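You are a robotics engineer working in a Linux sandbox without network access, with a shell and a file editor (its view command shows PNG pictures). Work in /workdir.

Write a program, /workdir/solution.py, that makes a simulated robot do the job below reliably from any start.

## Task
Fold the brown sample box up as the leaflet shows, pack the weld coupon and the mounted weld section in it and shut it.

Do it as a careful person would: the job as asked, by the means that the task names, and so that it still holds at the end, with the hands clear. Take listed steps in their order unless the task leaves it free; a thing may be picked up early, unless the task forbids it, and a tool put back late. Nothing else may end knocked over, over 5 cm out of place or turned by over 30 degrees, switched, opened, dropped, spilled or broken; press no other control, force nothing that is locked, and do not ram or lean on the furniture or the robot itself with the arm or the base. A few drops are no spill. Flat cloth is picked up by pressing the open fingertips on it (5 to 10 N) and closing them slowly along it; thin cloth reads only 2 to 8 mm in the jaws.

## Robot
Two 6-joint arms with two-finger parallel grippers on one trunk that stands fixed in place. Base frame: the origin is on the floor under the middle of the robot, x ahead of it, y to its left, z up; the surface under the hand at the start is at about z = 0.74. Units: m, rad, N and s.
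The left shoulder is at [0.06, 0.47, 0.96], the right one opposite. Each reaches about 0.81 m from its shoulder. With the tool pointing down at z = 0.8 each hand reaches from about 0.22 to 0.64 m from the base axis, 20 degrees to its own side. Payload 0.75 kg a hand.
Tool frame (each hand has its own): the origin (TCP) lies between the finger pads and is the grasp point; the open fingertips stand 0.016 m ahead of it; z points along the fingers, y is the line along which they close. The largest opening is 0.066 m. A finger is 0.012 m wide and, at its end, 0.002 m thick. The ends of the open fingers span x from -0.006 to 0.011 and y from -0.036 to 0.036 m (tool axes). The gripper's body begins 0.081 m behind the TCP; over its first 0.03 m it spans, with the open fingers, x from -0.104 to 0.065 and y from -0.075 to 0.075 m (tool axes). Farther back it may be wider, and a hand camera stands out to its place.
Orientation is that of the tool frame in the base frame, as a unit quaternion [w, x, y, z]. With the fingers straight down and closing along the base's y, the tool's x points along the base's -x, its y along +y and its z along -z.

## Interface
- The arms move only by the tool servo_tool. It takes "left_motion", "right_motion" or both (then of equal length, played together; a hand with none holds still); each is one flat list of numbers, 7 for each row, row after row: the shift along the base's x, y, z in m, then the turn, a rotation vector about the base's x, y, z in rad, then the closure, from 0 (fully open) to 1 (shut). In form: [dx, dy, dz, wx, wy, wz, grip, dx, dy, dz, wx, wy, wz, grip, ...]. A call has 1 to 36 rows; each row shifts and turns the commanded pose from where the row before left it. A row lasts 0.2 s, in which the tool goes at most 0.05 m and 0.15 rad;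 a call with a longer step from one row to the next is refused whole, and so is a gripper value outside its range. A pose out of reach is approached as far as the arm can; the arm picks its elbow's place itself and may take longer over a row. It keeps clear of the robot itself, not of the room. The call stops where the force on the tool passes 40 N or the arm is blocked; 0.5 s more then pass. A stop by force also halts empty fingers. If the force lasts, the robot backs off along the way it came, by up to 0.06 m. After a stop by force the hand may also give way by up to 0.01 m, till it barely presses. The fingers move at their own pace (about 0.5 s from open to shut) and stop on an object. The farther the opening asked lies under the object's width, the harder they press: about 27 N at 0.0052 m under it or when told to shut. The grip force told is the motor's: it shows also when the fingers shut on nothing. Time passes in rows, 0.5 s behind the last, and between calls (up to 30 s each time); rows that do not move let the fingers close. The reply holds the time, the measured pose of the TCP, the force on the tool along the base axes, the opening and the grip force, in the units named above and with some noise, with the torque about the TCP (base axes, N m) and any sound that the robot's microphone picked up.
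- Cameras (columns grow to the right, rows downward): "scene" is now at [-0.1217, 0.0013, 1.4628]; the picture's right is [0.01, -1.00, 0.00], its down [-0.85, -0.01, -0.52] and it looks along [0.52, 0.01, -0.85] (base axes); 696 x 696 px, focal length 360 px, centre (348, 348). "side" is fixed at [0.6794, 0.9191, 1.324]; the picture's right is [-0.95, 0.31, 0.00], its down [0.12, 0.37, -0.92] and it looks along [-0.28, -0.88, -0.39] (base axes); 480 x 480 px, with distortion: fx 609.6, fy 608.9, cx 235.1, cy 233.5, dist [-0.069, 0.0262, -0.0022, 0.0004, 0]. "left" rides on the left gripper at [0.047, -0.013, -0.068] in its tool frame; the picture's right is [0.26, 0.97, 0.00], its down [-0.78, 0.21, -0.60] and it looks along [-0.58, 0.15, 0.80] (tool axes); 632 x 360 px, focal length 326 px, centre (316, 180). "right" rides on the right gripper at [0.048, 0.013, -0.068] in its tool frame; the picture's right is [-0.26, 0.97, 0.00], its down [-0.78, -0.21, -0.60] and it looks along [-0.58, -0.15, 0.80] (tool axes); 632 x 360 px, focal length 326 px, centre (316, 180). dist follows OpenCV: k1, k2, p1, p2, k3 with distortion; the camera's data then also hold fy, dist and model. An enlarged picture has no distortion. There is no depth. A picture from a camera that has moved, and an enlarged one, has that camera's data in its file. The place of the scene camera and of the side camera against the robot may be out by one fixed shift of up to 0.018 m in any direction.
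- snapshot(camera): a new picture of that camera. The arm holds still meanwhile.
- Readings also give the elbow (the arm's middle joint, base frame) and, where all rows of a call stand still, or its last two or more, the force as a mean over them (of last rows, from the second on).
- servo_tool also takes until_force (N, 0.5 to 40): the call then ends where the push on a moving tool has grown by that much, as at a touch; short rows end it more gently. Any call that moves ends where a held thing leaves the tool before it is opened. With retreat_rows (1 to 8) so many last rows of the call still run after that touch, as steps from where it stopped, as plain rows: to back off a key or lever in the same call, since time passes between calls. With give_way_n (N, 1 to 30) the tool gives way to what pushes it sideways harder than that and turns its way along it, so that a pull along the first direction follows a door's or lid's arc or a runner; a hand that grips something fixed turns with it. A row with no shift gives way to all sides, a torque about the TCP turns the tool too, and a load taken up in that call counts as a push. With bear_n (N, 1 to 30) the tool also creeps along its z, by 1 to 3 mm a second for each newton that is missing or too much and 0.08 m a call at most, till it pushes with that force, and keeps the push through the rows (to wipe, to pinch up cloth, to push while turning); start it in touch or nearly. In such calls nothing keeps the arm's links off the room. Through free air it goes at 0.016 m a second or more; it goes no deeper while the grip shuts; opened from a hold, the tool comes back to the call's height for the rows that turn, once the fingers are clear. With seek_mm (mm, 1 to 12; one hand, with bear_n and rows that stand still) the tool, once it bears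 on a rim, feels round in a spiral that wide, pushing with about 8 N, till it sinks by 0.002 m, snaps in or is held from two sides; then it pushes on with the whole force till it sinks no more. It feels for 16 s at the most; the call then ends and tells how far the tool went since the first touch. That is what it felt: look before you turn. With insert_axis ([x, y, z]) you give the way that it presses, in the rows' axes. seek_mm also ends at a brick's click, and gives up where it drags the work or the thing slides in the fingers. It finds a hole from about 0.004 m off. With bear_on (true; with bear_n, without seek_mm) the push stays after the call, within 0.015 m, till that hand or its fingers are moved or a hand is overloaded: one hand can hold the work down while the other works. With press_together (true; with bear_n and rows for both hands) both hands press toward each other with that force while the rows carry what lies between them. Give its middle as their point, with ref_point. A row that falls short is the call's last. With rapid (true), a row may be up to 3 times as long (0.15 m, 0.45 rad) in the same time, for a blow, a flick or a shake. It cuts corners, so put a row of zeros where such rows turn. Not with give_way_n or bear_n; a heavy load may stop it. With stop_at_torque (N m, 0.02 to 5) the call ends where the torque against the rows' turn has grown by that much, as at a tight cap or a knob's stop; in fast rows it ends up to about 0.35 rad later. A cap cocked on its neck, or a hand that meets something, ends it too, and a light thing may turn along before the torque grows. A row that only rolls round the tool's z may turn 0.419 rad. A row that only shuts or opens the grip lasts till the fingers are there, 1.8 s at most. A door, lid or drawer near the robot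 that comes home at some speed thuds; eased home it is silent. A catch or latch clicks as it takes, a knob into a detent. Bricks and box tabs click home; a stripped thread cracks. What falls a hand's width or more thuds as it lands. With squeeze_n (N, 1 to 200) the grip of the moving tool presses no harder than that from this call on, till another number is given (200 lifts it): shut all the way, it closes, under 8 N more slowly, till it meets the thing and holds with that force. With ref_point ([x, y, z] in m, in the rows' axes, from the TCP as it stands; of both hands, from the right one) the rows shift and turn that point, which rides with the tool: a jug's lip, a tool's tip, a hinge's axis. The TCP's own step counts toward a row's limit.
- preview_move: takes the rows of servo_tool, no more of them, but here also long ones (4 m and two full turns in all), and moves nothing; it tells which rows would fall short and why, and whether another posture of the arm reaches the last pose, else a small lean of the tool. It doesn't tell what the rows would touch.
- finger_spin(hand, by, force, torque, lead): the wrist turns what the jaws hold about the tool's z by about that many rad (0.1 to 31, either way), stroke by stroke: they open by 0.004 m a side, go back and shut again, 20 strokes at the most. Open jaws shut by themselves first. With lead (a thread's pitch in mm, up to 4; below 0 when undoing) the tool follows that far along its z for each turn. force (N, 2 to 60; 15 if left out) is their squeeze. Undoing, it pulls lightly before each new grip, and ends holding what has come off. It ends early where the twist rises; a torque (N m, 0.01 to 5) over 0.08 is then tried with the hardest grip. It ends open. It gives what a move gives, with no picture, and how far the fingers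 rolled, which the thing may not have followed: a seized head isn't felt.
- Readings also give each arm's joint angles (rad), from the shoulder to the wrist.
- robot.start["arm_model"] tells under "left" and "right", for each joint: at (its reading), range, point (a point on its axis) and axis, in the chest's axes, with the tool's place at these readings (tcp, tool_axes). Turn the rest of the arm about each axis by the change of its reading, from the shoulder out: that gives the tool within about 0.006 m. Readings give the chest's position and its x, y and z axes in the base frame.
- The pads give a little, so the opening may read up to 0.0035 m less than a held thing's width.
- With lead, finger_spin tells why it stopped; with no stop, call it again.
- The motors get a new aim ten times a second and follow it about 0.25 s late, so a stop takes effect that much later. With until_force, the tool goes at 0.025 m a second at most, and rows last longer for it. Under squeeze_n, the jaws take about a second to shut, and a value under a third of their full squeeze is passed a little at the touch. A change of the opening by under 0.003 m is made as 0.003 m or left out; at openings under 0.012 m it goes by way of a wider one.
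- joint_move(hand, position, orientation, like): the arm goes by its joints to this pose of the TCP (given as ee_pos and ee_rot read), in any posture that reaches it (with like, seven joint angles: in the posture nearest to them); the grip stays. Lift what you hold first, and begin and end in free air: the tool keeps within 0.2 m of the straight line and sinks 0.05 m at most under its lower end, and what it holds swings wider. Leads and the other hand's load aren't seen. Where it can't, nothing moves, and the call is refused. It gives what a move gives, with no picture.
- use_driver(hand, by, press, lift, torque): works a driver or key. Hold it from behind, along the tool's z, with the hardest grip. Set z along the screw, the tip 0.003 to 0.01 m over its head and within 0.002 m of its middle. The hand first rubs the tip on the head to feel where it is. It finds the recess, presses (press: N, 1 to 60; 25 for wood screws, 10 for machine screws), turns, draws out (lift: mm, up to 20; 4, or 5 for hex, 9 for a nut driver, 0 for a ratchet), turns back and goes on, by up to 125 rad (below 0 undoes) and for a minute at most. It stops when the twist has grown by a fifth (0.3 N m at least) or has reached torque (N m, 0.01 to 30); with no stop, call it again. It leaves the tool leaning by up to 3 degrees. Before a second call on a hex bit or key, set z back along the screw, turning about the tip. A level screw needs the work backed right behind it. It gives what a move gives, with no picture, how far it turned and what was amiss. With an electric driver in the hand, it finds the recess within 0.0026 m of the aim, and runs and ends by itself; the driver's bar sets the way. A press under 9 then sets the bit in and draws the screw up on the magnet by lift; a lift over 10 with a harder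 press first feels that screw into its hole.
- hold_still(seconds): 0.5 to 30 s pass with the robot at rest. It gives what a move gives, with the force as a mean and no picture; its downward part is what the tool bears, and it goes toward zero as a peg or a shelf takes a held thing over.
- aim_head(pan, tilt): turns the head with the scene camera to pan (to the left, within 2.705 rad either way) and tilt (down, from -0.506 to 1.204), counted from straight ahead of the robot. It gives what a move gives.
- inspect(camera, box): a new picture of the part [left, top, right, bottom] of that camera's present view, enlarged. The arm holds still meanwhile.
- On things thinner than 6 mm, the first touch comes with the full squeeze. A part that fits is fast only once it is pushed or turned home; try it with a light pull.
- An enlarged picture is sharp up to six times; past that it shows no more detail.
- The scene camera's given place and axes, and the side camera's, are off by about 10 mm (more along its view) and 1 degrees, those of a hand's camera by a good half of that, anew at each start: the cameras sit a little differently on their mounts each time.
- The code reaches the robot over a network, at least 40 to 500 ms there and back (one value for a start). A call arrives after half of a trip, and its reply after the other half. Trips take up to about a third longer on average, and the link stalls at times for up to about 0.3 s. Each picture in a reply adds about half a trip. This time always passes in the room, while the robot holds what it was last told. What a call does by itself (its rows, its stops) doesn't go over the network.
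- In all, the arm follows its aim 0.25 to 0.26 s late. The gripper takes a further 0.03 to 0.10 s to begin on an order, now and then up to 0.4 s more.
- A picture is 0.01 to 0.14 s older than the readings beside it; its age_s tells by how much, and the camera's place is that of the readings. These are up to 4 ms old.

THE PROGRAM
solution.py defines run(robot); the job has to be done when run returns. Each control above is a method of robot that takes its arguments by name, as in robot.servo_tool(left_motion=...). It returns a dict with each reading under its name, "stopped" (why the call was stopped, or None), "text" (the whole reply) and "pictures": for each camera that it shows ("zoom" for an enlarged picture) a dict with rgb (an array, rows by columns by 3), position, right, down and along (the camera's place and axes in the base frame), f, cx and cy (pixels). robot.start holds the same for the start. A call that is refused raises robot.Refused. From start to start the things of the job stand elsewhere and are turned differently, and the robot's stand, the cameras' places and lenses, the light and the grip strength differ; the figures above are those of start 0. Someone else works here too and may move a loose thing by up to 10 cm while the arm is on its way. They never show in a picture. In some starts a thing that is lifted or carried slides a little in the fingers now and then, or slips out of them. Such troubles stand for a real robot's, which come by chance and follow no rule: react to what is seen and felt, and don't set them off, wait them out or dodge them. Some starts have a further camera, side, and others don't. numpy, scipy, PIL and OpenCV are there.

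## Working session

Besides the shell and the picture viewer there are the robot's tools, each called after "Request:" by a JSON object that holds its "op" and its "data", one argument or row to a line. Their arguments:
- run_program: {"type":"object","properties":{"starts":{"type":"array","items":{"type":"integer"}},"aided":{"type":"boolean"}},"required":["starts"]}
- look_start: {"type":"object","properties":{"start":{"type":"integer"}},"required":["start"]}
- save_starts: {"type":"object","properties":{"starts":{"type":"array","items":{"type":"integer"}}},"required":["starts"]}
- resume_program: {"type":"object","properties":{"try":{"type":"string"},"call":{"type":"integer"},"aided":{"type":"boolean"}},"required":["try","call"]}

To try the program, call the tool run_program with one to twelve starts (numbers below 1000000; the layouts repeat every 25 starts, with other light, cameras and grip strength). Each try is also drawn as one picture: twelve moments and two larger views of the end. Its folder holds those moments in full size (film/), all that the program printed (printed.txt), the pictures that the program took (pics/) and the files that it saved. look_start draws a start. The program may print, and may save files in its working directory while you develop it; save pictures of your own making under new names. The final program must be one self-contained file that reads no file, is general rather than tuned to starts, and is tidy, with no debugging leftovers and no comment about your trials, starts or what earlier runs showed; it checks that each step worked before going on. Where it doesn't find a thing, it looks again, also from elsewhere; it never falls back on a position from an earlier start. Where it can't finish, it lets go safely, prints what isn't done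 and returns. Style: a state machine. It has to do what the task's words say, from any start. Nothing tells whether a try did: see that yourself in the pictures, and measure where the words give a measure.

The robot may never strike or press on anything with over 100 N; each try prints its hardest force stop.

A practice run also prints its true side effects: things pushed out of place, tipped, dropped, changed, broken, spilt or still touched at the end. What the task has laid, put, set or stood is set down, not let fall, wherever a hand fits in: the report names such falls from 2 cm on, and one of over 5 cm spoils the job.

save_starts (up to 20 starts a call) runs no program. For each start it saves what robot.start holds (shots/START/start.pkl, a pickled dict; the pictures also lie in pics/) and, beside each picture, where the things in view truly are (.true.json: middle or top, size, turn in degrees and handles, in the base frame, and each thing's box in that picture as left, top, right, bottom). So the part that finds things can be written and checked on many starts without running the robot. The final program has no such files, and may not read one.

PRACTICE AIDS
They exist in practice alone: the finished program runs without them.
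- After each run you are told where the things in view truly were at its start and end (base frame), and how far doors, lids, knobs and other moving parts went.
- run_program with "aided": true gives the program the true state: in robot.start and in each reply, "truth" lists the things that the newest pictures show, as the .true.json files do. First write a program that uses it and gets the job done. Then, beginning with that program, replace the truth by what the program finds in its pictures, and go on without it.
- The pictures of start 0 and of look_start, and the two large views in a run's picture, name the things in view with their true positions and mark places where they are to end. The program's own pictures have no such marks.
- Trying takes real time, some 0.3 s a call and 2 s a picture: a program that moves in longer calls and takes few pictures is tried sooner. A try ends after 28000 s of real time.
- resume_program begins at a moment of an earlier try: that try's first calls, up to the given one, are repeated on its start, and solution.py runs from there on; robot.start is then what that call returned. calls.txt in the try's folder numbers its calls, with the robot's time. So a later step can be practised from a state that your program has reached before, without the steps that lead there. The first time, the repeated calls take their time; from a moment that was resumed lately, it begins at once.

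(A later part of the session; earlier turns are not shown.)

```bash
cd /workdir/dev; cat a_geo.py
```

```text
import re
from collections import Counter
from contextlib import suppress
from copy import copy
from functools import cached_property
from itertools import product

import cv2
import numpy as np
from scipy.optimize import least_squares
from scipy.sparse import coo_matrix
from scipy.sparse.csgraph import dijkstra
from scipy.spatial import ConvexHull
from scipy.spatial.transform import Rotation

MM = 1e-3
TABLE = 0.74
UP = np.array([0.0, 0.0, 1.0])
HANDS = ("left", "right")
rad, deg = np.radians, np.degrees


# ---------------------------------------------------------------- geometry

def unit(v):
    v = np.asarray(v, float)
    return v / np.linalg.norm(v, axis=-1, keepdims=True)


def rot(v):
    return Rotation.from_rotvec(np.array(v, float)).as_matrix()


def rotvec(R):
    return Rotation.from_matrix(np.array(R)).as_rotvec()


def turn(axis, angle):
    """Rotation matrices about the x (0), y (1) or z (2) axis, for one angle or many."""
    c, s = np.cos(angle), np.sin(angle)
    i, j = (axis + 1) % 3, (axis + 2) % 3
    R = np.zeros(np.shape(angle) + (3, 3))
    R[..., axis, axis] = 1
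    R[..., i, i], R[..., j, j], R[..., j, i], R[..., i, j] = c, c, s, -s
    return R


def frame(z, y):
    """Tool orientation with the fingers along z, closing as nearly as may be along y."""
    z = unit(z)
    y = unit(y - z * np.sum(y * z, -1, keepdims=True))
    return np.stack([np.cross(y, z), y, z], -1)


def wrap(angle):
    return (angle + np.pi) % (2 * np.pi) - np.pi


def other(hand):
    return HANDS[hand == "left"]


def outline_points(corners, step):
    corners = np.asarray(corners, float)
    return np.vstack([np.linspace(a, b, max(1, int(np.ceil(np.linalg.norm(b - a) / step))), endpoint=False)
                      for a, b in zip(corners, np.roll(corners, -1, 0))])


def thinned(points, cell):
    return points[np.unique((points / cell).round(), axis=0, return_index=True)[1]]


class Solid:
    """A convex body: tells how far points lie outside it, and has points of its own."""

    def __init__(self, corners, step=0.015):
        corners = np.asarray(corners, float)
        hull = ConvexHull(corners)
        self.planes = np.unique(hull.equations.round(5), axis=0)
        edges = {tuple(sorted((t[i], t[i - 1]))) for t in hull.simplices for i in range(3)}
        self.points = np.unique(np.vstack([outline_points(corners[list(e)], step) for e in edges]).round(5), axis=0)
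        self.corners = corners

    @classmethod
    def block(cls, xs, ys, zs, step=0.015):
        return cls([(x * MM, y * MM, z * MM) for x in xs for y in ys for z in zs], step)

    def distance(self, points):
        return (self.planes[:, :3] @ points.T + self.planes[:, 3:]).max(0)

    @cached_property
    def facing(self):
        """Directions in which a hand over the table may be parted from it, and how far it reaches in each."""
        normals = self.planes[self.planes @ [0.42, 0, TABLE + 0.1, 1] > -0.45, :3]
        normals = normals[normals[:, 2] > -0.5]
        between = [a * k + b * (1 - k) for i, a in enumerate(normals) for b in normals[:i] if abs(a @ b) < 0.6 for k in (0.3, 0.7)]
        directions = unit([*normals, *between])
        return directions, (self.corners @ directions.T).max(0)


# ---------------------------------------------------------------- the arms' shape

SHOULDER = {"left": np.array([0.06, 0.47, 0.96]), "right": np.array([0.06, -0.47, 0.96])}
UPPER_ARM, FOREARM, HAND_LENGTH, ELBOW_SET = np.hypot(0.06, 0.3), 0.3, 0.1997, np.arctan2(0.06, 0.3)
OPENING, TIP = 0.066, np.array([0.0034, 0.0, 0.016])
PLATFORM = Solid.block((-200, 185), (-620, 620), (770, 835), 1)
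PALM = [Solid.block((-37, 37), (-75, 75), (-108, -81)), Solid.block((-32, 32), (-28, 28), (-215, -108), 0.025),
        Solid.block((-104, -37), (-25, 25), (-155, -95), 0.025), Solid.block((37, 66), (-28, 28), (-100, -66), 0.025)]
PALM_POINTS = np.vstack([part.points for part in PALM])
PALM_CORNERS = np.vstack([part.corners for part in PALM])
FINGER = {side: Solid([((x + k * half) * MM, side * y * MM, z * MM) for k in (-1, 1)
                       for x, z, half, ys in ((3.4, 16, 5, (0, 2)), (1, -37, 21, (4, 24)), (0, -59, 29, (6, 26)), (0, -81, 29, (6, 26)))
                       for y in ys], 0.006) for side in (-1, 1)}


def fingertip(side, grip):
    """The inner edge of one fingertip (side -1 or 1), or the middle between both (0), in the tool's frame."""
    return TIP + [0, side * OPENING / 2 * (1 - grip), 0]


def finger_points(side, grip):
    return FINGER[side].points + fingertip(side, grip) - TIP


def hand_points(grip):
    return np.vstack([PALM_POINTS, finger_points(-1, grip), finger_points(1, grip)])


def hand_corners(grip):
    return np.vstack([PALM_CORNERS, *(FINGER[side].corners + fingertip(side, grip) - TIP for side in (-1, 1))])


def finger_gap(side, grip, points):
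    return FINGER[side].distance(points - fingertip(side, grip) + TIP).min(initial=1)


def palm_gap(points):
    return min(part.distance(points).min(initial=1) for part in PALM)


def hand_gap(grip, points):
    """How near these points, given in the tool's frame, come to the hand."""
    return min(palm_gap(points), finger_gap(-1, grip, points), finger_gap(1, grip, points))


def forward(hand, q):
    """TCP, orientation, and the six joints' axes and places."""
    waist = turn(2, q[0])
    elbow = SHOULDER[hand] + waist @ turn(1, q[1] + ELBOW_SET)[:, 2] * UPPER_ARM
    fore = waist @ turn(1, q[1] + q[2])
    wrist = elbow + fore[:, 2] * FOREARM
    rolled = fore @ turn(2, q[3])
    R = rolled @ turn(1, q[4]) @ turn(2, q[5])
    axes = np.array([UP, waist[:, 1], waist[:, 1], fore[:, 2], rolled[:, 1], R[:, 2]])
    places = np.array([SHOULDER[hand], SHOULDER[hand], elbow, wrist, wrist, wrist])
    return wrist + R[:, 2] * HAND_LENGTH, R, axes, places


def inverse(hand, p, R):
    """Joint angles for one TCP pose or many; an arm that falls short comes out stretched."""
    w = p - R[..., 2] * HAND_LENGTH - SHOULDER[hand]
    c = np.clip((np.sum(w * w, -1) - UPPER_ARM ** 2 - FOREARM ** 2) / (2 * UPPER_ARM * FOREARM), -1, 1)
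    bend = np.arccos(c)
    waist = np.arctan2(w[..., 1], w[..., 0])
    lean = (np.arctan2(np.hypot(w[..., 0], w[..., 1]), w[..., 2])
            - np.arctan2(FOREARM * np.sin(bend), UPPER_ARM + FOREARM * c))
    M = np.swapaxes(turn(2, waist) @ turn(1, lean + bend), -1, -2) @ R
    return np.stack([waist, lean - ELBOW_SET, bend + ELBOW_SET, np.arctan2(M[..., 1, 2], M[..., 0, 2]),
                     np.arccos(np.clip(M[..., 2, 2], -1, 1)), np.arctan2(M[..., 2, 1], -M[..., 2, 0])], -1)


def jacobian(hand, q, point):
    _, _, axes, places = forward(hand, q)
    return np.vstack([np.cross(axes, point - places).T, axes.T])


def strain(q):
    """Cost of a posture: grows toward a stretched elbow, a straight wrist and the joints' ends."""
    bend, roll, pitch, spin = deg(q[..., 2] - ELBOW_SET), abs(deg(q[..., 3])), deg(q[..., 4]), abs(deg(q[..., 5]))
    cost = 0
    for value, easy, limit in ((deg(q[..., 1]), 58, 66), (bend, 40, 14), (pitch, 26, 8), (pitch, 105, 122),
                               (roll, 120, 166), (spin, 135, 168)):
        x = np.maximum(0, (value - easy) / (limit - easy))
        cost = cost + np.where(x > 1, np.inf, 2 * x ** 2)
    return cost


# ---------------------------------------------------------------- the box's shape

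CARD, FLEX = 0.0028, 7.0


class Panel:
    """One panel of the flat blank, in mm about the floor's middle, with y toward the lid."""

    def __init__(self, parent, out, hinge, corners):
        self.parent, self.out = parent, np.array([*out, 0.0])
        self.axis = np.cross(self.out, UP)
        self.corners = np.array([(x, y, 0.0) for x, y in corners]) * MM
        self.hinge = self.out * hinge * MM
        self.hinge = self.hinge + self.axis * np.mean(self.corners @ self.axis)
        self.length = np.max((self.corners - self.hinge) @ self.out)
        self.width = np.ptp(self.corners @ self.axis)
        self.rim = np.mean((self.corners - self.hinge)[(self.corners - self.hinge) @ self.out > self.length - MM] @ self.axis)
        self.solid = Solid(np.vstack([self.corners + UP * CARD / 2, self.corners - UP * CARD / 2]), 1)
        middle = self.corners.mean(0)
        self.points = np.vstack([outline_points(middle + (self.corners - middle) * k, step)
                                 for k, step in ((1, 0.007), (0.65, 0.014), (0.3, 0.014))])

    def at(self, out, along=0.0, up=0.0):
        return self.hinge + self.out * out + self.axis * along + UP * up


def make_panels():
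    def mirrored(half):
        return half + [(-x, y) for x, y in reversed(half)]

    panels = {
        "floor": Panel(None, (0, 1), 0, mirrored([(91.5, -81.5), (91.5, 81.5)])),
        "front wall": Panel("floor", (0, -1), 81.5, mirrored([(93, -129.6), (93, -81.5)])),
        "wall top": Panel("front wall", (0, -1), 129.6, mirrored([(89, -136.3), (89, -129.6)])),
        "inner wall": Panel("wall top", (0, -1), 136.3, mirrored(
            [(33.5, -181.2), (33.5, -184.4), (69, -184.4), (69, -181.2), (86.4, -181.2), (89, -136.3)])),
        "back wall": Panel("floor", (0, 1), 81.5, mirrored([(91.5, 81.5), (91.5, 129.7)])),
        "lid": Panel("back wall", (0, 1), 129.7, mirrored([(87.5, 129.7), (87.5, 282.6)])),
        "flap": Panel("lid", (0, 1), 282.6, mirrored([(81.9, 282.6), (70.5, 322.5)]))}
    for name, s in (("right", 1), ("left", -1)):
        def add(part, parent, out, hinge, corners):
            panels[f"{name} {part}"] = Panel(parent, out, hinge, [(s * x, y) for x, y in corners][::s])

        add("side", "floor", (s, 0), 91.5, [(91.5, -78.5), (139.8, -78.5), (139.8, 78.5), (91.5, 78.5)])
        add("front ear", f"{name} side", (0, -1), 78.3,
            [(95, -137.3), (128.2, -137.3), (137.8, -117.5), (137.8, -78.3), (95, -78.3)])
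        add("back ear", f"{name} side", (0, 1), 78.3,
            [(95, 78.3), (137.8, 78.3), (137.8, 113.6), (127.7, 133.4), (95, 133.4)])
        add("wing", "lid", (s, 0), 87, [(87, 135.7), (94.7, 137.4), (103.5, 142.7), (111.2, 152.3), (118.8, 164.6),
                                        (126.9, 179.5), (126.9, 260.5), (87, 275.5)])
    return panels


PANELS = make_panels()


class Box:
    """The box's shape with each crease folded by so many degrees, in a frame that stands under the floor's middle."""

    def __init__(self, angles=None, load=(), R=np.eye(3), p=UP * (TABLE + CARD / 2)):
        self.angles = {**{name: 0.0 for name in PANELS if name != "floor"}, **(angles or {})}
        self.load, self.frames = load, {"floor": (R, p)}

    def folded(self, angles):
        return Box({**self.angles, **angles}, self.load, *self.frames["floor"])

    def creased(self, name, top):
        """The box as it springs back after this crease has been folded so far."""
        return self.folded({name: 0.63 * (top - 14)})

    @property
    def rolled(self):
        return self.angles["front wall"] > 80 and self.angles["wall top"] + self.angles["inner wall"] > 165

    @property
    def shut(self):
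        return self.angles["back wall"] > 80 and self.angles["back wall"] + self.angles["lid"] > 175 and self.angles["flap"] > 78

    def rocked(self, angle):
        """The box as it is with the raised lid pressed down by this angle: the crease gives, then the tray rises."""
        give = min(angle, FLEX)
        back, pivot = turn(0, -rad(angle - give)), self.point("lid", PANELS["lid"].hinge)
        R, p = self.frames["floor"]
        return Box({**self.angles, "lid": self.angles["lid"] - give}, self.load, back @ R, pivot + back @ (p - pivot))

    def tipped(self, angle):
        """The box as it is with the back wall flat on the table and the tray turned up by this angle."""
        back, pivot = turn(0, -rad(angle)), self.point("floor", PANELS["back wall"].hinge)
        R, p = self.frames["floor"]
        return Box({**self.angles, "back wall": angle}, self.load, back @ R, pivot + back @ (p - pivot))

    def at(self, place):
        """The box in the base's frame."""
        R, p = self.frames["floor"]
        return Box(self.angles, [place.world(points) for points in self.load], place.R @ R, place.world(p))

    def frame(self, name):
        if name not in self.frames:
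            panel = PANELS[name]
            R, p = self.frame(panel.parent)
            fold = rot(panel.axis * rad(self.angles[name]))
            self.frames[name] = R @ fold, p + R @ (panel.hinge - fold @ panel.hinge)
        return self.frames[name]

    def point(self, name, flat_point):
        R, p = self.frame(name)
        return flat_point @ R.T + p

    def cloud(self, names=PANELS):
        return np.vstack([np.zeros((0, 3)), *(self.point(name, PANELS[name].points) for name in names), *self.load])


def spot(x, y, z=2.8):
    """A place in the box's frame, in mm and with z counted from the table."""
    return np.array([x, y, z]) * MM + UP * TABLE


def flat(x, y, z=1.4):
    """A place on the blank, in mm and with z counted from the middle of the card."""
    return np.array([x, y, z]) * MM


class Place:
    """Where something stands on the table."""

    def __init__(self, x=0.0, y=0.0, yaw=0.0):
        self.p, self.yaw, self.R = np.array([x, y, 0.0]), yaw, turn(2, yaw)

    def world(self, points):
        return points @ self.R.T + self.p

    def local(self, points):
        return (points - self.p) @ self.R

    def of(self, place):
        """The other place as seen from this one."""
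        return Place(*self.local(place.p)[:2], place.yaw - self.yaw)

    def then(self, place):
        """The place that is seen like this from this one."""
        return Place(*self.world(place.p)[:2], self.yaw + place.yaw)

    def apart(self, goal):
        return np.linalg.norm(goal.p - self.p) + 0.15 * abs(wrap(goal.yaw - self.yaw))


SECTION, COUPON = "mounted weld section", "weld coupon"
SIZES = {SECTION: np.array([0.04, 0.04, 0.019]), COUPON: np.array([0.08, 0.042, 0.019])}


class Item:
    """A thing to pack, lying on the table or on the box's floor."""

    def __init__(self, name, place, base=TABLE):
        self.name, self.place, self.base, self.round = name, place, base, name == SECTION
        angles = rad(np.arange(0, 360, 45))
        rim = np.c_[np.cos(angles), np.sin(angles)] if self.round else np.array([(1, 1), (1, -1), (-1, -1), (-1, 1)])
        self.corners = place.world(np.array([(*(xy * SIZES[name][:2] / 2), base + z) for xy in rim for z in (0, SIZES[name][2])]))

    @cached_property
    def solid(self):
        return Solid(self.corners, 0.008)
```

```bash
cd /workdir/dev; cat e_see.py f_room.py
```

```text
# ---------------------------------------------------------------- pictures

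NAMES = list(PANELS)
FINGER_END = {side: np.array([(x + k * half, side * (33 + y), z) for k in (-1, 1)
                              for x, z, half, ys in ((3.4, 16, 5, (0, 1.6)), (0.56, -34, 18.6, (4.16, 21.7))) for y in ys]) * MM
              for side in (-1, 1)}


def blurred(image, sigma):
    return cv2.GaussianBlur(image.astype(np.float32), (0, 0), sigma)


def sample(image, uv):
    uv = (uv - 0.5).astype(np.float32).reshape(len(uv), -1, 2)
    return cv2.remap(image, uv, None, cv2.INTER_LINEAR, borderMode=cv2.BORDER_REPLICATE)


class View:
    """A picture with its camera. `warm` is high on card and low on the table; `hidden` marks where the robot is in the way."""

    def __init__(self, picture):
        self.R = np.array([picture[axis] for axis in ("right", "down", "along")], float).T
        self.R, self.p = Rotation.from_matrix(self.R).as_matrix(), np.array(picture["position"], float)
        self.f, self.centre = picture["f"], np.array([picture["cx"], picture["cy"]])
        self.rgb = blurred(picture["rgb"], 0.7)
        total = self.rgb.sum(2) + 30
        self.warm, self.light = (self.rgb[..., 0] - self.rgb[..., 2]) / total, np.log(total)
        self.size = np.array(total.shape[::-1])
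        self.hidden = np.zeros(total.shape, np.float32)

    def shifted(self, fault):
        view = copy(self)
        view.p, view.R = self.p + fault[:3], rot(fault[3:]) @ self.R
        return view

    def project(self, points):
        seen = (points - self.p) @ self.R
        return seen[..., :2] / np.maximum(seen[..., 2:], 0.01) * self.f + self.centre

    def on_plane(self, uv, height):
        rays = np.concatenate([(uv - self.centre) / self.f, np.ones_like(uv[..., :1])], -1) @ self.R.T
        return self.p + rays * (height - self.p[2]) / np.minimum(rays[..., 2:], -0.02)

    def gradient(self, points, directions):
        """How the pictures of these points move along these directions when the points move."""
        seen = (points - self.p) @ self.R
        return (np.c_[directions, -np.sum(directions * seen[:, :2], 1) / seen[:, 2]] * self.f / seen[:, 2:]) @ self.R.T


def make_rims(step=0.005):
    """Points along the cut edges of all panels, on both faces: panel, point, the edge's outward normal and the face's."""
    rims = []
    for number, (name, panel) in enumerate(PANELS.items()):
        for a, b in zip(panel.corners, np.roll(panel.corners, -1, 0)):
            out, count = unit(np.cross(b - a, UP)), round(np.linalg.norm(b - a) / step)
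            for point in a + np.outer((np.arange(count) + 0.5) / max(count, 1), b - a):
                joined = any(p.solid.distance(point[None] + out * 0.001)[0] < 0 for n, p in PANELS.items() if n != name)
                rims += [(number, joined, *(point + face * CARD / 2), *out, *face) for face in (UP, -UP)]
    rims = np.array(rims)
    return rims[:, 0].astype(int), rims[:, 1] > 0, rims[:, 2:5], rims[:, 5:8], rims[:, 8:]


RIM_PANEL, RIM_JOINED, RIM_POINT, RIM_OUT, RIM_FACE = make_rims()
FLAT_OUTLINES = [ConvexHull(panel.corners[:, :2]).equations for panel in PANELS.values()]


def hits(frames, eye, points):
    """For each panel and each point, how far along the line of sight the panel lies, with the point at 1."""
    reach = np.full((len(frames), len(points)), np.inf)
    for row, (R, p), outline in zip(reach, frames, FLAT_OUTLINES):
        start, way = (eye - p) @ R, (points - eye) @ R
        share = (np.copysign(CARD / 2, start[2]) - start[2]) / (way[:, 2] + 1e-12)
        inside = ((start[:2] + share[:, None] * way[:, :2]) @ outline[:, :2].T + outline[:, 2]).max(1) < 0
        row[inside & (share > 0)] = share[inside & (share > 0)]
    return reach


class Outline:
    """The box's visible edges in one view: their points, the panels they are on, and whether they stand against other card."""

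    def __init__(self, view, box, margin=0.004):
        frames = [box.frame(name) for name in NAMES]
        R, p = (np.array(part)[RIM_PANEL] for part in zip(*frames))
        points, out, face = ((R @ v[..., None])[..., 0] for v in (RIM_POINT, RIM_OUT, RIM_FACE))
        points = points + p
        sight = unit(points - view.p)
        uv = view.project(points)
        keep = ((np.sum(out * sight, 1) * np.sum(face * sight, 1) < 0) & (sight @ view.R[:, 2] > 0.3)
                & ((uv > 4) & (uv < view.size - 4)).all(1) & (points[:, 2] > TABLE - 0.01))
        keep[keep] = sample(view.hidden, uv[keep])[:, 0] < 0.01
        points, out, face, sight, panel, joined = (v[keep] for v in (points, out, face, sight, RIM_PANEL, RIM_JOINED))
        along = np.cross(out, face)
        across = np.cross(sight, along)
        length = np.linalg.norm(across, axis=1)
        across = across * np.sign(np.sum(across * (out + face), 1))[:, None] / (length[:, None] + 1e-9)
        near, far = (hits(frames, view.p, points + across * gap) for gap in (0.0003, margin))
        near[panel, np.arange(len(panel))] = np.inf
        behind = np.minimum(near.min(0), far.min(0))
        keep = (length > 0.25) & (behind > np.where(joined, 1.012, 1.003))
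        self.points, self.panel, self.free = points[keep], panel[keep], np.isinf(behind[keep])
        self.uv = view.project(self.points)
        tangent = view.project(self.points + along[keep] * 0.001) - self.uv
        normal = unit(tangent[:, ::-1] * [1, -1])
        self.normal = normal * np.sign(np.sum(normal * (view.project(self.points + across[keep] * 0.001) - self.uv), 1))[:, None]

    def profile(self, view, reach):
        """How much each place across each edge looks like that edge, from 0 to 1."""
        steps = np.arange(-reach - 2, reach + 3)
        uv = self.uv[:, None] + self.normal[:, None] * steps[:, None]
        warm, light, hidden = (sample(image, uv) for image in (view.warm, view.light, view.hidden))
        cooler = np.tanh(np.maximum(0, warm[:, :-4] - warm[:, 4:] - 0.01) / 0.25)
        shaded = 0.6 * np.tanh(abs(light[:, 1:-3] - light[:, 3:-1]) / 0.25)
        return np.where(self.free[:, None], cooler, shaded) * (np.maximum(hidden[:, :-4], hidden[:, 4:]) < 0.01)

    def match(self, view, reach):
        """For each edge point, how many pixels farther out the picture has it, and how sure that is."""
        likeness = self.profile(view, reach)
        rows, steps = np.arange(len(likeness)), np.arange(-reach, reach + 1)
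        best = np.clip((likeness * np.exp(-0.7 * (steps / reach) ** 2)).argmax(1), 1, 2 * reach - 1)
        a, b, c = (likeness[rows, best + k] for k in (-1, 0, 1))
        return steps[best] + np.clip((c - a) / np.maximum(2 * (2 * b - a - c), 1e-3), -1, 1), np.clip((b - 0.08) / 0.3, 0, 1)


def silhouette(view, box, scale, border=0):
    mask = np.zeros((view.size[::-1] + 2 * border) // scale, np.uint8)
    for name, panel in PANELS.items():
        uv = (np.clip(view.project(box.point(name, panel.corners)), -4000, 4000) + border) / scale - 0.5
        cv2.fillPoly(mask, [np.int32(uv * 8)], 1, cv2.LINE_8, 3)
    return mask.astype(np.float32)


def robust_step(J, miss, sure, spread, prior, moved):
    """The change that takes away most of these misses while strays count little, and how surely it is known."""
    step = np.zeros(len(prior))
    for tolerance in (3, 1.5, 1, 1, 1):
        weight = sure / (1 + ((miss - J @ step) / (tolerance * spread)) ** 2) / spread ** 2
        information = J.T @ (J * weight[:, None]) + prior
        step = np.linalg.solve(information, J.T @ (weight * miss) - prior @ moved)
    return step, information


# ---------------------------------------------------------------- finding things

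LEAFLET = np.array([(x, y, TABLE + z) for x in (-0.21, 0.21) for y, z in ((0, 0), (0.08, 0.265), (0.1, 0.265), (0.193, 0))])
IN_SIGHT = 0.235
NEARBY = np.array([(x, y, TABLE) for x in (IN_SIGHT, 0.85) for y in (-0.62, 0.55)])


def cover(mask, view, points, value=1):
    """Paints the picture of a convex body."""
    points = points[(points - view.p) @ view.R[:, 2] > 0.03]
    if len(points) > 2:
        cv2.fillConvexPoly(mask, cv2.convexHull(np.int32(np.clip(view.project(points), -4000, 4000))), value)
    return mask


def hide_robot(view, arms):
    cube = np.array(list(product((-1, 1), repeat=3)))
    cover(view.hidden, view, PLATFORM.corners * [0.9, 1, 1] + [0.02, 0, 0])
    for hand, arm in arms.items():
        joints = forward(hand, arm.q)[3][1:4]
        hand_parts = [part.corners for part in PALM] + [finger_points(side, arm.grip) for side in (-1, 1)]
        for points, radius in [(joints[:2], 0.04), (joints[1:], 0.04)] + [(part @ arm.R.T + arm.p, 0.007) for part in hand_parts]:
            cover(view.hidden, view, (points[:, None] + cube * radius).reshape(-1, 3))
    return view


class Plane:
    """A view laid out flat on a level plane, with rows along the base's x and columns along its y."""

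    def __init__(self, view, height=TABLE, cell=0.004, corners=((0.1, -0.9), (1.0, 0.8))):
        self.cell, self.origin = cell, np.array(corners[0], float)
        self.xy = np.stack(np.meshgrid(*(np.arange(a, b, cell) for a, b in zip(*corners)), indexing="ij"), -1)
        uv = view.project(np.dstack([self.xy, np.full(self.xy.shape[:2], height)]))
        self.rgb, self.warm, self.light = (sample(image, uv) for image in (view.rgb, view.warm, view.light))
        self.known = (sample(view.hidden, uv) < 0.01) & ((uv > 1) & (uv < view.size - 1)).all(-1)

    def stencil(self, polygons, yaw, radius):
        mask = np.zeros((2 * radius + 1,) * 2, np.uint8)
        for corners in polygons:
            cells = np.array(corners)[:, :2] @ turn(2, yaw)[:2, :2].T / self.cell + radius
            cv2.fillPoly(mask, [np.int32(cells[:, ::-1] * 8)], 1, cv2.LINE_8, 3)
        return mask.astype(np.float32)

    def search(self, layers, yaws, allowed=lambda yaw: 1):
        """The place where each layer's polygons best cover that layer's map, and the score there."""
        radius = int(max(np.linalg.norm(np.array(c)[:, :2], axis=1).max() for _, polygons in layers for c in polygons) / self.cell) + 1
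        best = (-np.inf, None)
        for yaw in yaws:
            score = allowed(yaw)
            for image, polygons in layers:
                stencil = self.stencil(polygons, yaw, radius)
                score = score * np.maximum(0, cv2.filter2D(np.float32(image * self.known), -1, stencil / stencil.sum(),
                                                           borderType=cv2.BORDER_CONSTANT))
            cell = np.unravel_index(score.argmax(), score.shape)
            if score[cell] > best[0]:
                best = (score[cell], Place(*self.xy[cell], yaw))
        return best


def rectangle(xs, ys):
    return [(xs[0], ys[0]), (xs[1], ys[0]), (xs[1], ys[1]), (xs[0], ys[1])]


class Colours:
    """The table's and the card's colour in one camera, taken from the cool and the warm end of what lies near the robot."""

    def __init__(self, plane):
        near = plane.known & (abs(plane.xy - [0.45, -0.05]) < [0.18, 0.4]).all(-1)
        low, high = np.percentile(plane.warm[near], (15, 93))
        self.table, self.card = (np.median(plane.rgb[near & (abs(plane.warm - end) < 0.02)], 0) for end in (low, high))
        self.low, self.span = low, high - low

    def warmth(self, picture):
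        """0 on the table and 1 on card."""
        return (picture.warm - self.low) / self.span

    def green(self, picture):
        rgb = picture.rgb / self.table
        return (2 * rgb[..., 1] - rgb[..., 0] - rgb[..., 2]) / (rgb.sum(-1) + 0.3)

    def bright(self, picture):
        return picture.light - np.log(self.table.sum() + 30)

    def on_table(self, picture):
        return (abs(self.warmth(picture)) < 0.16) & (abs(self.green(picture)) < 0.025) & (abs(self.bright(picture) + 0.05) < 0.36)

    def on_card(self, picture):
        return (self.warmth(picture) > 0.65) & (self.green(picture) < 0.04) & (self.bright(picture) > -0.6)


def find_blank(plane, colours):
    """The places at which the flat blank may lie, one for each way round."""
    card = colours.on_card(plane) - 1.0 * colours.on_table(plane) - 0.4 * ~colours.on_card(plane)
    shape = [(card, [panel.corners for panel in PANELS.values()])]
    place = plane.search(shape, rad(np.arange(0, 360, 5)))[1]
    return [plane.search(shape, place.yaw + rad(np.arange(-4, 5, 2) + way))[1] for way in (0, 180)]


def find_leaflet(plane, colours):
    white = 1.0 * ((colours.bright(plane) > 0.3) & (colours.warmth(plane) < 0.75))
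    table = colours.on_table(plane)
    layers = [(white - table, [rectangle((-0.21, 0.21), (0, 0.014))]), (white - 2 * table, [rectangle((-0.21, 0.21), (0, 0.2))]),
              (table - white + 0.5 * colours.on_card(plane), [rectangle((-0.21, 0.21), (-0.018, -0.004))])]

    def facing(yaw):
        return unit(plane.xy) @ turn(2, yaw)[:2, 1] > 0.75

    place = plane.search(layers, rad(np.arange(-170, -10, 3)), facing)[1]
    return plane.search(layers, place.yaw + rad(np.arange(-2, 3)), facing)


def find_table(plane, colours, place):
    """The edges of the table round the box: those sides of its outline beyond which the floor shows."""
    table = colours.on_table(plane) & plane.known
    top = cv2.morphologyEx(np.uint8(table), cv2.MORPH_OPEN, np.ones((7, 7)))
    labels = cv2.connectedComponents(top)[1]
    near = np.linalg.norm(plane.xy - place.p[:2], axis=-1) < 0.36
    points = plane.xy[np.isin(labels, labels[near & (top > 0)])].astype(np.float32)
    floor = plane.known & ~table & ~colours.on_card(plane)
    edges = [(-1, 0, IN_SIGHT)]
    corners = cv2.approxPolyDP(cv2.convexHull(points), 0.008, True)[:, 0]
    for a, b in zip(corners, np.roll(corners, -1, 0)):
        out = unit((b - a)[::-1] * [1, -1])
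        out = out * np.sign(out @ (a - corners.mean(0)))
        cells = np.clip(np.int32((np.linspace(a, b, 40) + out * 0.02 - plane.origin) / plane.cell), 0, np.array(floor.shape) - 1)
        if np.linalg.norm(b - a) > 0.15 and floor[tuple(cells.T)].mean() > 0.6:
            edges.append((*out, 0.008 - out @ a))
    return edges
```

```bash
cd /workdir/dev; cat h_box.py i_eyes.py x_truth.py data.py t_box.py
```

```text
# ---------------------------------------------------------------- fitting the folded box to a picture

CREASES = NAMES[1:]
TRAY = ("front wall", "wall top", "inner wall", "right side", "left side", "right front ear", "left front ear")
SWING = {"back wall": (0, 92), "lid": (0, 98), "front wall": (0, 92), "wall top": (0, 100), "inner wall": (0, 105)}


def hangs_on(name, crease):
    return name == crease or name != "floor" and hangs_on(PANELS[name].parent, crease)


MOVED_BY = np.array([[hangs_on(name, crease) for crease in CREASES] for name in NAMES])


class Fit:
    """The evidence in one view for where the box stands and how it is folded."""

    def __init__(self, view, colours, room):
        self.view, self.colours = view, colours
        most = np.ones_like(view.hidden)
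        for thing in room.things[1:]:
            cover(most, view, thing.corners, 0)
        self.card = np.float32(np.minimum(np.clip(4 * colours.warmth(view) - 2.8, -1, 1), most) * (view.hidden < 0.01))
        self.coarse = cv2.resize(self.card, view.size // 2, interpolation=cv2.INTER_AREA)

    def search(self, box, guesses):
        """The place, with the turn of one of these guesses and not far from it, where the box covers the most card."""
        view, plane = self.view, Plane(self.view, cell=0.005)
        card, best = sample(self.card, view.project(np.dstack([plane.xy, np.full(plane.known.shape, TABLE)]))) * plane.known, (-np.inf, None)
        for guess in guesses:
            there = box.at(guess)
            shadow = [view.on_plane(view.project(there.point(name, panel.corners)), TABLE) - guess.p for name, panel in PANELS.items()]
            score = cv2.filter2D(card, -1, plane.stencil(shadow, 0, 90), borderType=cv2.BORDER_CONSTANT)
            score -= 400 * np.linalg.norm(plane.xy - guess.p[:2], axis=-1)
            cell = np.unravel_index(score.argmax(), score.shape)
            best = max(best, (score[cell], Place(*plane.xy[cell], guess.yaw)), key=lambda pair: pair[0])
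        return best[1]

    def score(self, box, place):
        """The card that the box covers, and the edges that it explains."""
        view, box = self.view, box.at(place)
        pixel = np.linalg.norm(view.p - place.p - UP * TABLE) / view.f
        covered = np.sum(silhouette(view, box, 2) * self.coarse) * (2 * pixel) ** 2 / 2e-5
        return covered + 3 * np.sum(Outline(view, box).profile(view, 2).max(1, initial=0) - 0.2)

    def scan(self, box, place, name, toll):
        """The box with this crease at whatever angle fits best, if that gains more than the toll."""
        now, (low, high) = box.angles[name], SWING.get(name, (-45 if "ear" in name else 0, 130))
        step = 2.5 if name in ("lid", "back wall") else 5
        angles = [a for a in np.arange(low, high, step) if abs(a - now) > step]
        scores = [self.score(box.folded({name: a}), place) - toll * (1 + min(1, abs(a - now) / 30)) for a in angles]
        return box.folded({name: angles[np.argmax(scores)]}) if max(scores) > self.score(box, place) else box

    def refine(self, box, place, reaches, play):
        """Draws the box's edges onto those in the picture; each crease has about so many degrees of play."""
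        fixed = [name in TRAY and box.rolled or name == "back wall" and box.angles[name] < 3 for name in CREASES]
        prior, moved = np.diag(np.r_[0.02, 0.02, 0.15, rad(np.where(fixed, 0.001, play))] ** -2), np.zeros(3 + len(CREASES))
        for reach in reaches:
            there = box.at(place)
            outline = Outline(self.view, there)
            miss, sure = outline.match(self.view, reach)
            slope = self.view.gradient(outline.points, outline.normal)
            pivots = [(UP, place.p)] + [(there.frame(n)[0] @ PANELS[n].axis, there.point(n, PANELS[n].hinge)) for n in CREASES]
            J = np.c_[slope[:, :2], np.transpose([np.sum(slope * np.cross(axis, outline.points - at), 1) for axis, at in pivots])]
            J[:, 3:] *= MOVED_BY[outline.panel]
            step = robust_step(J, miss, sure, np.where(outline.free, 1, 1.8) * (1 + reach / 6), prior, moved)[0]
            place, moved = Place(*(np.r_[place.p[:2], place.yaw] + step[:3])), moved + step
            box = box.folded({name: box.angles[name] + change for name, change in zip(CREASES, deg(step[3:]))})
        return box, place

    def agreement(self, box, place):
        """The share of the box's free edges that the picture shows where they should be."""
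        outline = Outline(self.view, box.at(place))
        return np.sum(outline.profile(self.view, 3).max(1, initial=0)[outline.free] > 0.2) / max(40, outline.free.sum())

    def best(self, starts, changing):
        """The shape and the place that fit best, beginning with each of these in turn."""
        found = []
        for box, place in starts:
            box, place = self.refine(box, place, (12, 8, 5), 0.3)
            for name in changing:
                box = self.scan(box, place, name, 1)
            found.append(self.refine(box, place, (8, 5), 3))
        box, place = max(found, key=lambda pair: self.score(*pair))
        for name in CREASES:
            box = self.scan(box, place, name, 1 if name in changing else 5)
        return self.refine(box, place, (6, 4, 4), 3)


def hypotheses(before, after):
    """The shapes that a job may have left, and the creases that it may have changed."""
    changed = [name for name in CREASES if abs(after.angles[name] - before.angles[name]) > 5]
    halfway = before.folded({name: (before.angles[name] + after.angles[name]) / 2 for name in changed})
    changing = [name for name in CREASES if name in changed or "ear" in name and PANELS[name].parent in changed and not after.rolled]
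    return [after, before, halfway][:max(1, min(3, 1 + len(changed)))], changing


def guesses_along(way):
    """Places along a way, and at its ends turned a little either way."""
    return [Place(*place.p[:2], place.yaw + swing) for place in way
            for swing in rad(np.arange(-24, 25, 4) if place in (way[0], way[-1]) else (-3, 0, 3))]


# ---------------------------------------------------------------- looking

class Eyes:
    """The cameras, and what has been learnt of their faults."""

    def __init__(self, hands):
        self.hands, self.robot = hands, hands.robot
        self.fault, self.wide, self.colours = np.zeros(6), None, None

    def aim(self, pan, tilt):
        self.hands.update(self.robot.aim_head(pan=pan, tilt=tilt))
        self.fault, self.wide = np.zeros(6), View(self.robot.snapshot(camera="scene")["pictures"]["scene"])

    def picture(self, points, margin=0.0):
        """An enlarged picture of these points and their surroundings."""
        wide = self.wide.shifted(self.fault)
        uv = wide.project(points)
        half = min(np.ptp(uv, axis=0).max() / 2 + margin * wide.f / 0.9, wide.size.min() / 2 - 1)
        middle = np.clip((uv.min(0) + uv.max(0)) / 2, half, wide.size - half)
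        return self.robot.inspect(camera="scene", box=[int(x) for x in (*(middle - half), *(middle + half))])["pictures"]["zoom"]

    def view(self, points, margin=0.0):
        return hide_robot(View(self.picture(points, margin)).shifted(self.fault), self.hands.arms)

    def sight_blank(self):
        """A sighting of the flat blank, and the estimate (as in `adjust`) that it leads to."""
        plane = Plane(self.view(NEARBY))
        self.colours = Colours(plane)
        places = find_blank(plane, self.colours)
        picture, found = self.picture(places[0].world(Box().cloud()), 0.05), []
        for place in places:
            sighting = Sighting(View(picture))
            sighting.view.hidden = hide_robot(View(picture).shifted(self.fault), self.hands.arms).hidden
            x = np.r_[place.p[:2], place.yaw, self.fault, np.zeros(34)]
            sighting.measure(x, True)
            found.append((sighting, x))
        sighting, x = max(found, key=lambda pair: pair[0].fits)
        if sighting.fits < 0.7:
            raise Trouble("the flat blank is not to be seen")
        return sighting, adjust([sighting], x)

    def survey(self):
        """The blank's place and the room, as well as the scene camera alone can tell them."""
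        x = self.sight_blank()[1]
        self.fault = x[3:9]
        return Place(*x[:3]), self.map_room(Place(*x[:3]))

    def map_room(self, place):
        view = self.view(NEARBY)
        score, leaflet = find_leaflet(Plane(view), self.colours)
        things = [leaflet.world(LEAFLET)] if score > 0.15 else []
        for corners in things:
            cover(view.hidden, view, corners)
        return Room(find_table(Plane(view), self.colours, place), [Solid(corners, 1) for corners in things])

    def tour(self, hand, place, room):
        """Sightings of the blank by one hand's camera."""
        arm, shots = self.hands.arms[hand], []
        for joints in viewpoints(hand, place, room):
            self.hands.travel({hand: (joints, 0.0)})
            self.hands.wait(0.5)
            shots.append((self.robot.snapshot(camera=hand)["pictures"][hand], arm.reading))
        self.hands.home(hand)
        mask = finger_mask([picture for picture, _ in shots])
        mount = fit_mount(View(shots[0][0]), shots[0][1], mask)
        sightings = [Sighting(View(picture), hand, reading, mount) for picture, reading in shots]
        for sighting in sightings:
            sighting.view.hidden = np.float32(cv2.dilate(mask[::2, ::2], np.ones((9, 9))))
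        return sightings

    def calibrate(self, room):
        """Finds the faults of the scene camera and of both arms from many views of the blank; returns the blank's place."""
        first, x = self.sight_blank()
        self.hands.work_at(Place(*x[:3]), Box(), room)
        sightings = [first, *(sighting for hand in HANDS for sighting in self.tour(hand, Place(*x[:3]), room))]
        if Place(*self.sight_blank()[1][:3]).apart(Place(*x[:3])) > 0.005:
            raise Trouble("the blank has been moved")
        for rough in (True, False):
            for sighting in sightings[1:]:
                sighting.measure(x, rough)
            x = adjust(sightings, x)
        agreed = Counter(s.hand for s in sightings if s.fits > 0.6 and np.linalg.norm(s.misses(x)) < 8)
        if min(agreed[hand] for hand in HANDS) < 4:
            raise Trouble("the cameras do not agree about the blank")
        self.fault = x[3:9]
        for hand, arm in self.hands.arms.items():
            arm.calibrate(faults_of(hand, x))
        return Place(*x[:3])

def find_box(s,before,after,way):
    r=s.robot; s.view(np.vstack([way[-1].world(b.cloud()) for b in (before,after)]),0.05); n=r.n; s.view(NEARBY)
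    keep('box',n=n,before=before.angles,after=after.angles,way=[tup(p) for p in way],T=dict(r.T))
    print('  look',r.n,r.news())
    return Box({**after.angles,**r.angles()}),s.gauge.then(r.place())
def find_items(s,box,place,room,known):
    r=s.robot; out={}
    for n in SIZES:
        t=r.T[n]; P=s.gauge.then(Place(*t['centre'][:2],rad(t['yaw']))); out[n]=Item(n,P,TABLE+CARD*bool(abs(place.local(P.p)).max()<0.08))
        if n not in known or known[n].place.apart(P)>0.004: s.view(out[n].corners,0.05); keep('item',n=r.n,name=n,T=dict(r.T))
        if n not in known or known[n].place.apart(P)>0.004: print('  item',n,pl(P),t['tilt'],pl(known[n].place) if n in known else '')
    return out
def sees_change(s,box,place,loose):
    r=s.robot; s.view(NEARBY); keep('hover',n=r.n,angles=box.angles,place=tup(place),T=dict(r.T))
    moved=s.gauge.then(r.place()).apart(place)>0.005 or any(np.linalg.norm(s.gauge.world(np.array(r.T[i.name]['centre']))[:2]-i.place.p[:2])>0.005 for i in loose)
    if moved: print('  MOVED',r.n)
    return moved
Eyes.find_box,Eyes.find_items,Eyes.sees_change=find_box,find_items,sees_change
"""cases(run): labelled looks of an aided run"""
import os; os.environ['LIB']=' '.join(sorted(f for f in os.listdir('/workdir/dev') if f[1]=='_' and f[0] in 'abcdefghij' and f.endswith('.py')))
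exec(open('/workdir/dev/lib.py').read())
import time
TN={'lid flap':'flap','right lid wing':'right wing','left lid wing':'left wing'}
SHORT={'right side':'Rs','left side':'Ls','right front ear':'Rfe','left front ear':'Lfe','right back ear':'Rbe','left back ear':'Lbe','front wall':'fw','wall top':'wt','inner wall':'iw','back wall':'bw','lid':'lid','right wing':'Rw','left wing':'Lw','flap':'fl'}
def records(run):
    out=[]
    with open(f'{run}/state.pkl','rb') as f:
        while True:
            try: out.append(pickle.load(f))
            except EOFError: return out
def true_angles(T): return {TN.get(n[17:],n[17:]):t['now'] for n,t in T.items() if 'now' in t}
def true_place(T):
    b=T['brown sample box']; P=Place(*b['centre'][:2],rad(b['yaw'])); A=[[0,0,0]]; B=[b['centre']]
    for k in ('right side','left side','front wall','back wall'):
        t=T.get('brown sample box '+k)
        if t and np.linalg.norm((P.world(PANELS[k].hinge)-t['pivot'])[:2])<0.0025: A.append(PANELS[k].hinge); B.append(t['pivot'])
    return Place(*least_squares(lambda x:np.r_[(Place(*x).world(np.array(A))-B)[:,:2].ravel(),0.05*(x[2]-P.yaw)],[*P.p[:2],P.yaw]).x)
class Run:
    def __init__(s,name):
        s.name=name; s.dir='/workdir/runs/'+name; s.rec=records(s.dir); s.cal=c=s.rec[0]; s.gauge=Place(*c['gauge'])
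        s.colours=Colours.__new__(Colours); vars(s.colours).update(c['colours'])
        s.room=Room(c['edges'],[Solid(t,1) for t in c['things']])
        L=readlog(s.dir); last={}; N=[]
        for n,d in enumerate(L):
            last.update({k:v for k,v in d.items() if k.startswith(('left_','right_'))})
            if d['pics'] and n: N.append((n,dict(last)))
        F=[f for f in sorted(glob.glob(f'{s.dir}/pics/*.png'),key=lambda f:int(os.path.basename(f).split('_')[0])) if not os.path.basename(f).startswith('000')]
        s.pic={n:(f,d) for (n,d),f in zip(N,F[-len(N):])}
    def arms(s,n):
        A={h:Arm(h,s.pic[n][1]) for h in HANDS}
        for h,a in A.items(): a.calibrate(s.cal['faults'][h])
        return A
    def view(s,n): return hide_robot(View(load(s.pic[n][0])).shifted(s.cal['fault']),s.arms(n))
    def of(s,what): return [r for r in s.rec if r['what']==what]
    def truth(s,r): return Box(true_angles(r['T'])),s.gauge.then(true_place(r['T']))
def draw(view,box,im=None,col=(255,0,0)):
    im=np.uint8(np.clip(view.rgb,0,255)).copy() if im is None else im
    o=Outline(view,box)
    for u,f in zip(o.uv,o.free): cv2.circle(im,(int(u[0]),int(u[1])),1,col if f else (0,255,255) if col[0] else col,-1)
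    return im
RUNS=[os.path.basename(d) for d in sorted(glob.glob('/workdir/runs/048*')+glob.glob('/workdir/runs/053*'))]
"""t_box.py RUNS: chained box fits against truth"""
exec(open('/workdir/dev/data.py').read())
E=[]
for name in sys.argv[1:]:
    name=[r for r in RUNS if r.endswith(name) or r==name][-1] if not name.startswith('0') else name
    R=Run(name); prev=None; t0=time.process_time(); B=R.of('box')
    for k,r in enumerate(B):
        before,after=Box(r['before']),Box(r['after']); way=[Place(*p) for p in r['way']]
        if prev is not None:
            after=prev.folded({n:a for n,a in r['after'].items() if abs(a-r['before'][n])>1e-6}); before=prev
        wide=Fit(R.view(r['n']+1),R.colours,R.room); near=Fit(R.view(r['n']),R.colours,R.room)
        shapes,changing=hypotheses(before,after); G=guesses_along(way)
        starts=[(b,wide.search(b,G)) for b in shapes]
        b,P=near.best(starts,changing); prev=b
        tb,tP=R.truth(r); d=tP.of(P); e={n:b.angles[n]-tb.angles[n] for n in CREASES}; ag=near.agreement(b,P)
        E.append([d.p[0]*1000,d.p[1]*1000,deg(wrap(d.yaw)),*e.values(),ag])
        bad={SHORT[n]:f'{b.angles[n]:.0f}/{tb.angles[n]:.0f}' for n in CREASES if abs(e[n])>(2.5 if n in('lid','back wall') else 6) and not (tb.rolled and n in TRAY and b.rolled)}
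        if bad or np.hypot(*d.p[:2])>0.003 or abs(wrap(d.yaw))>0.02 or ag<0.8: print(name,k,r['n'],f'd=({d.p[0]*1000:.1f},{d.p[1]*1000:.1f},{deg(wrap(d.yaw)):.1f}) ag={ag:.2f}',' '.join(f'{a}={v}' for a,v in bad.items()),flush=True)
    print(name,len(B),'looks',f'{(time.process_time()-t0)/len(B):.1f}s each')
E=np.array(E); print(*[f'{n}:{m:.1f}+-{s:.1f}' for n,m,s in zip(['x','y','yaw',*[SHORT[n] for n in CREASES]],E.mean(0),E.std(0))],'min ag',E[:,-1].min().round(2))
```

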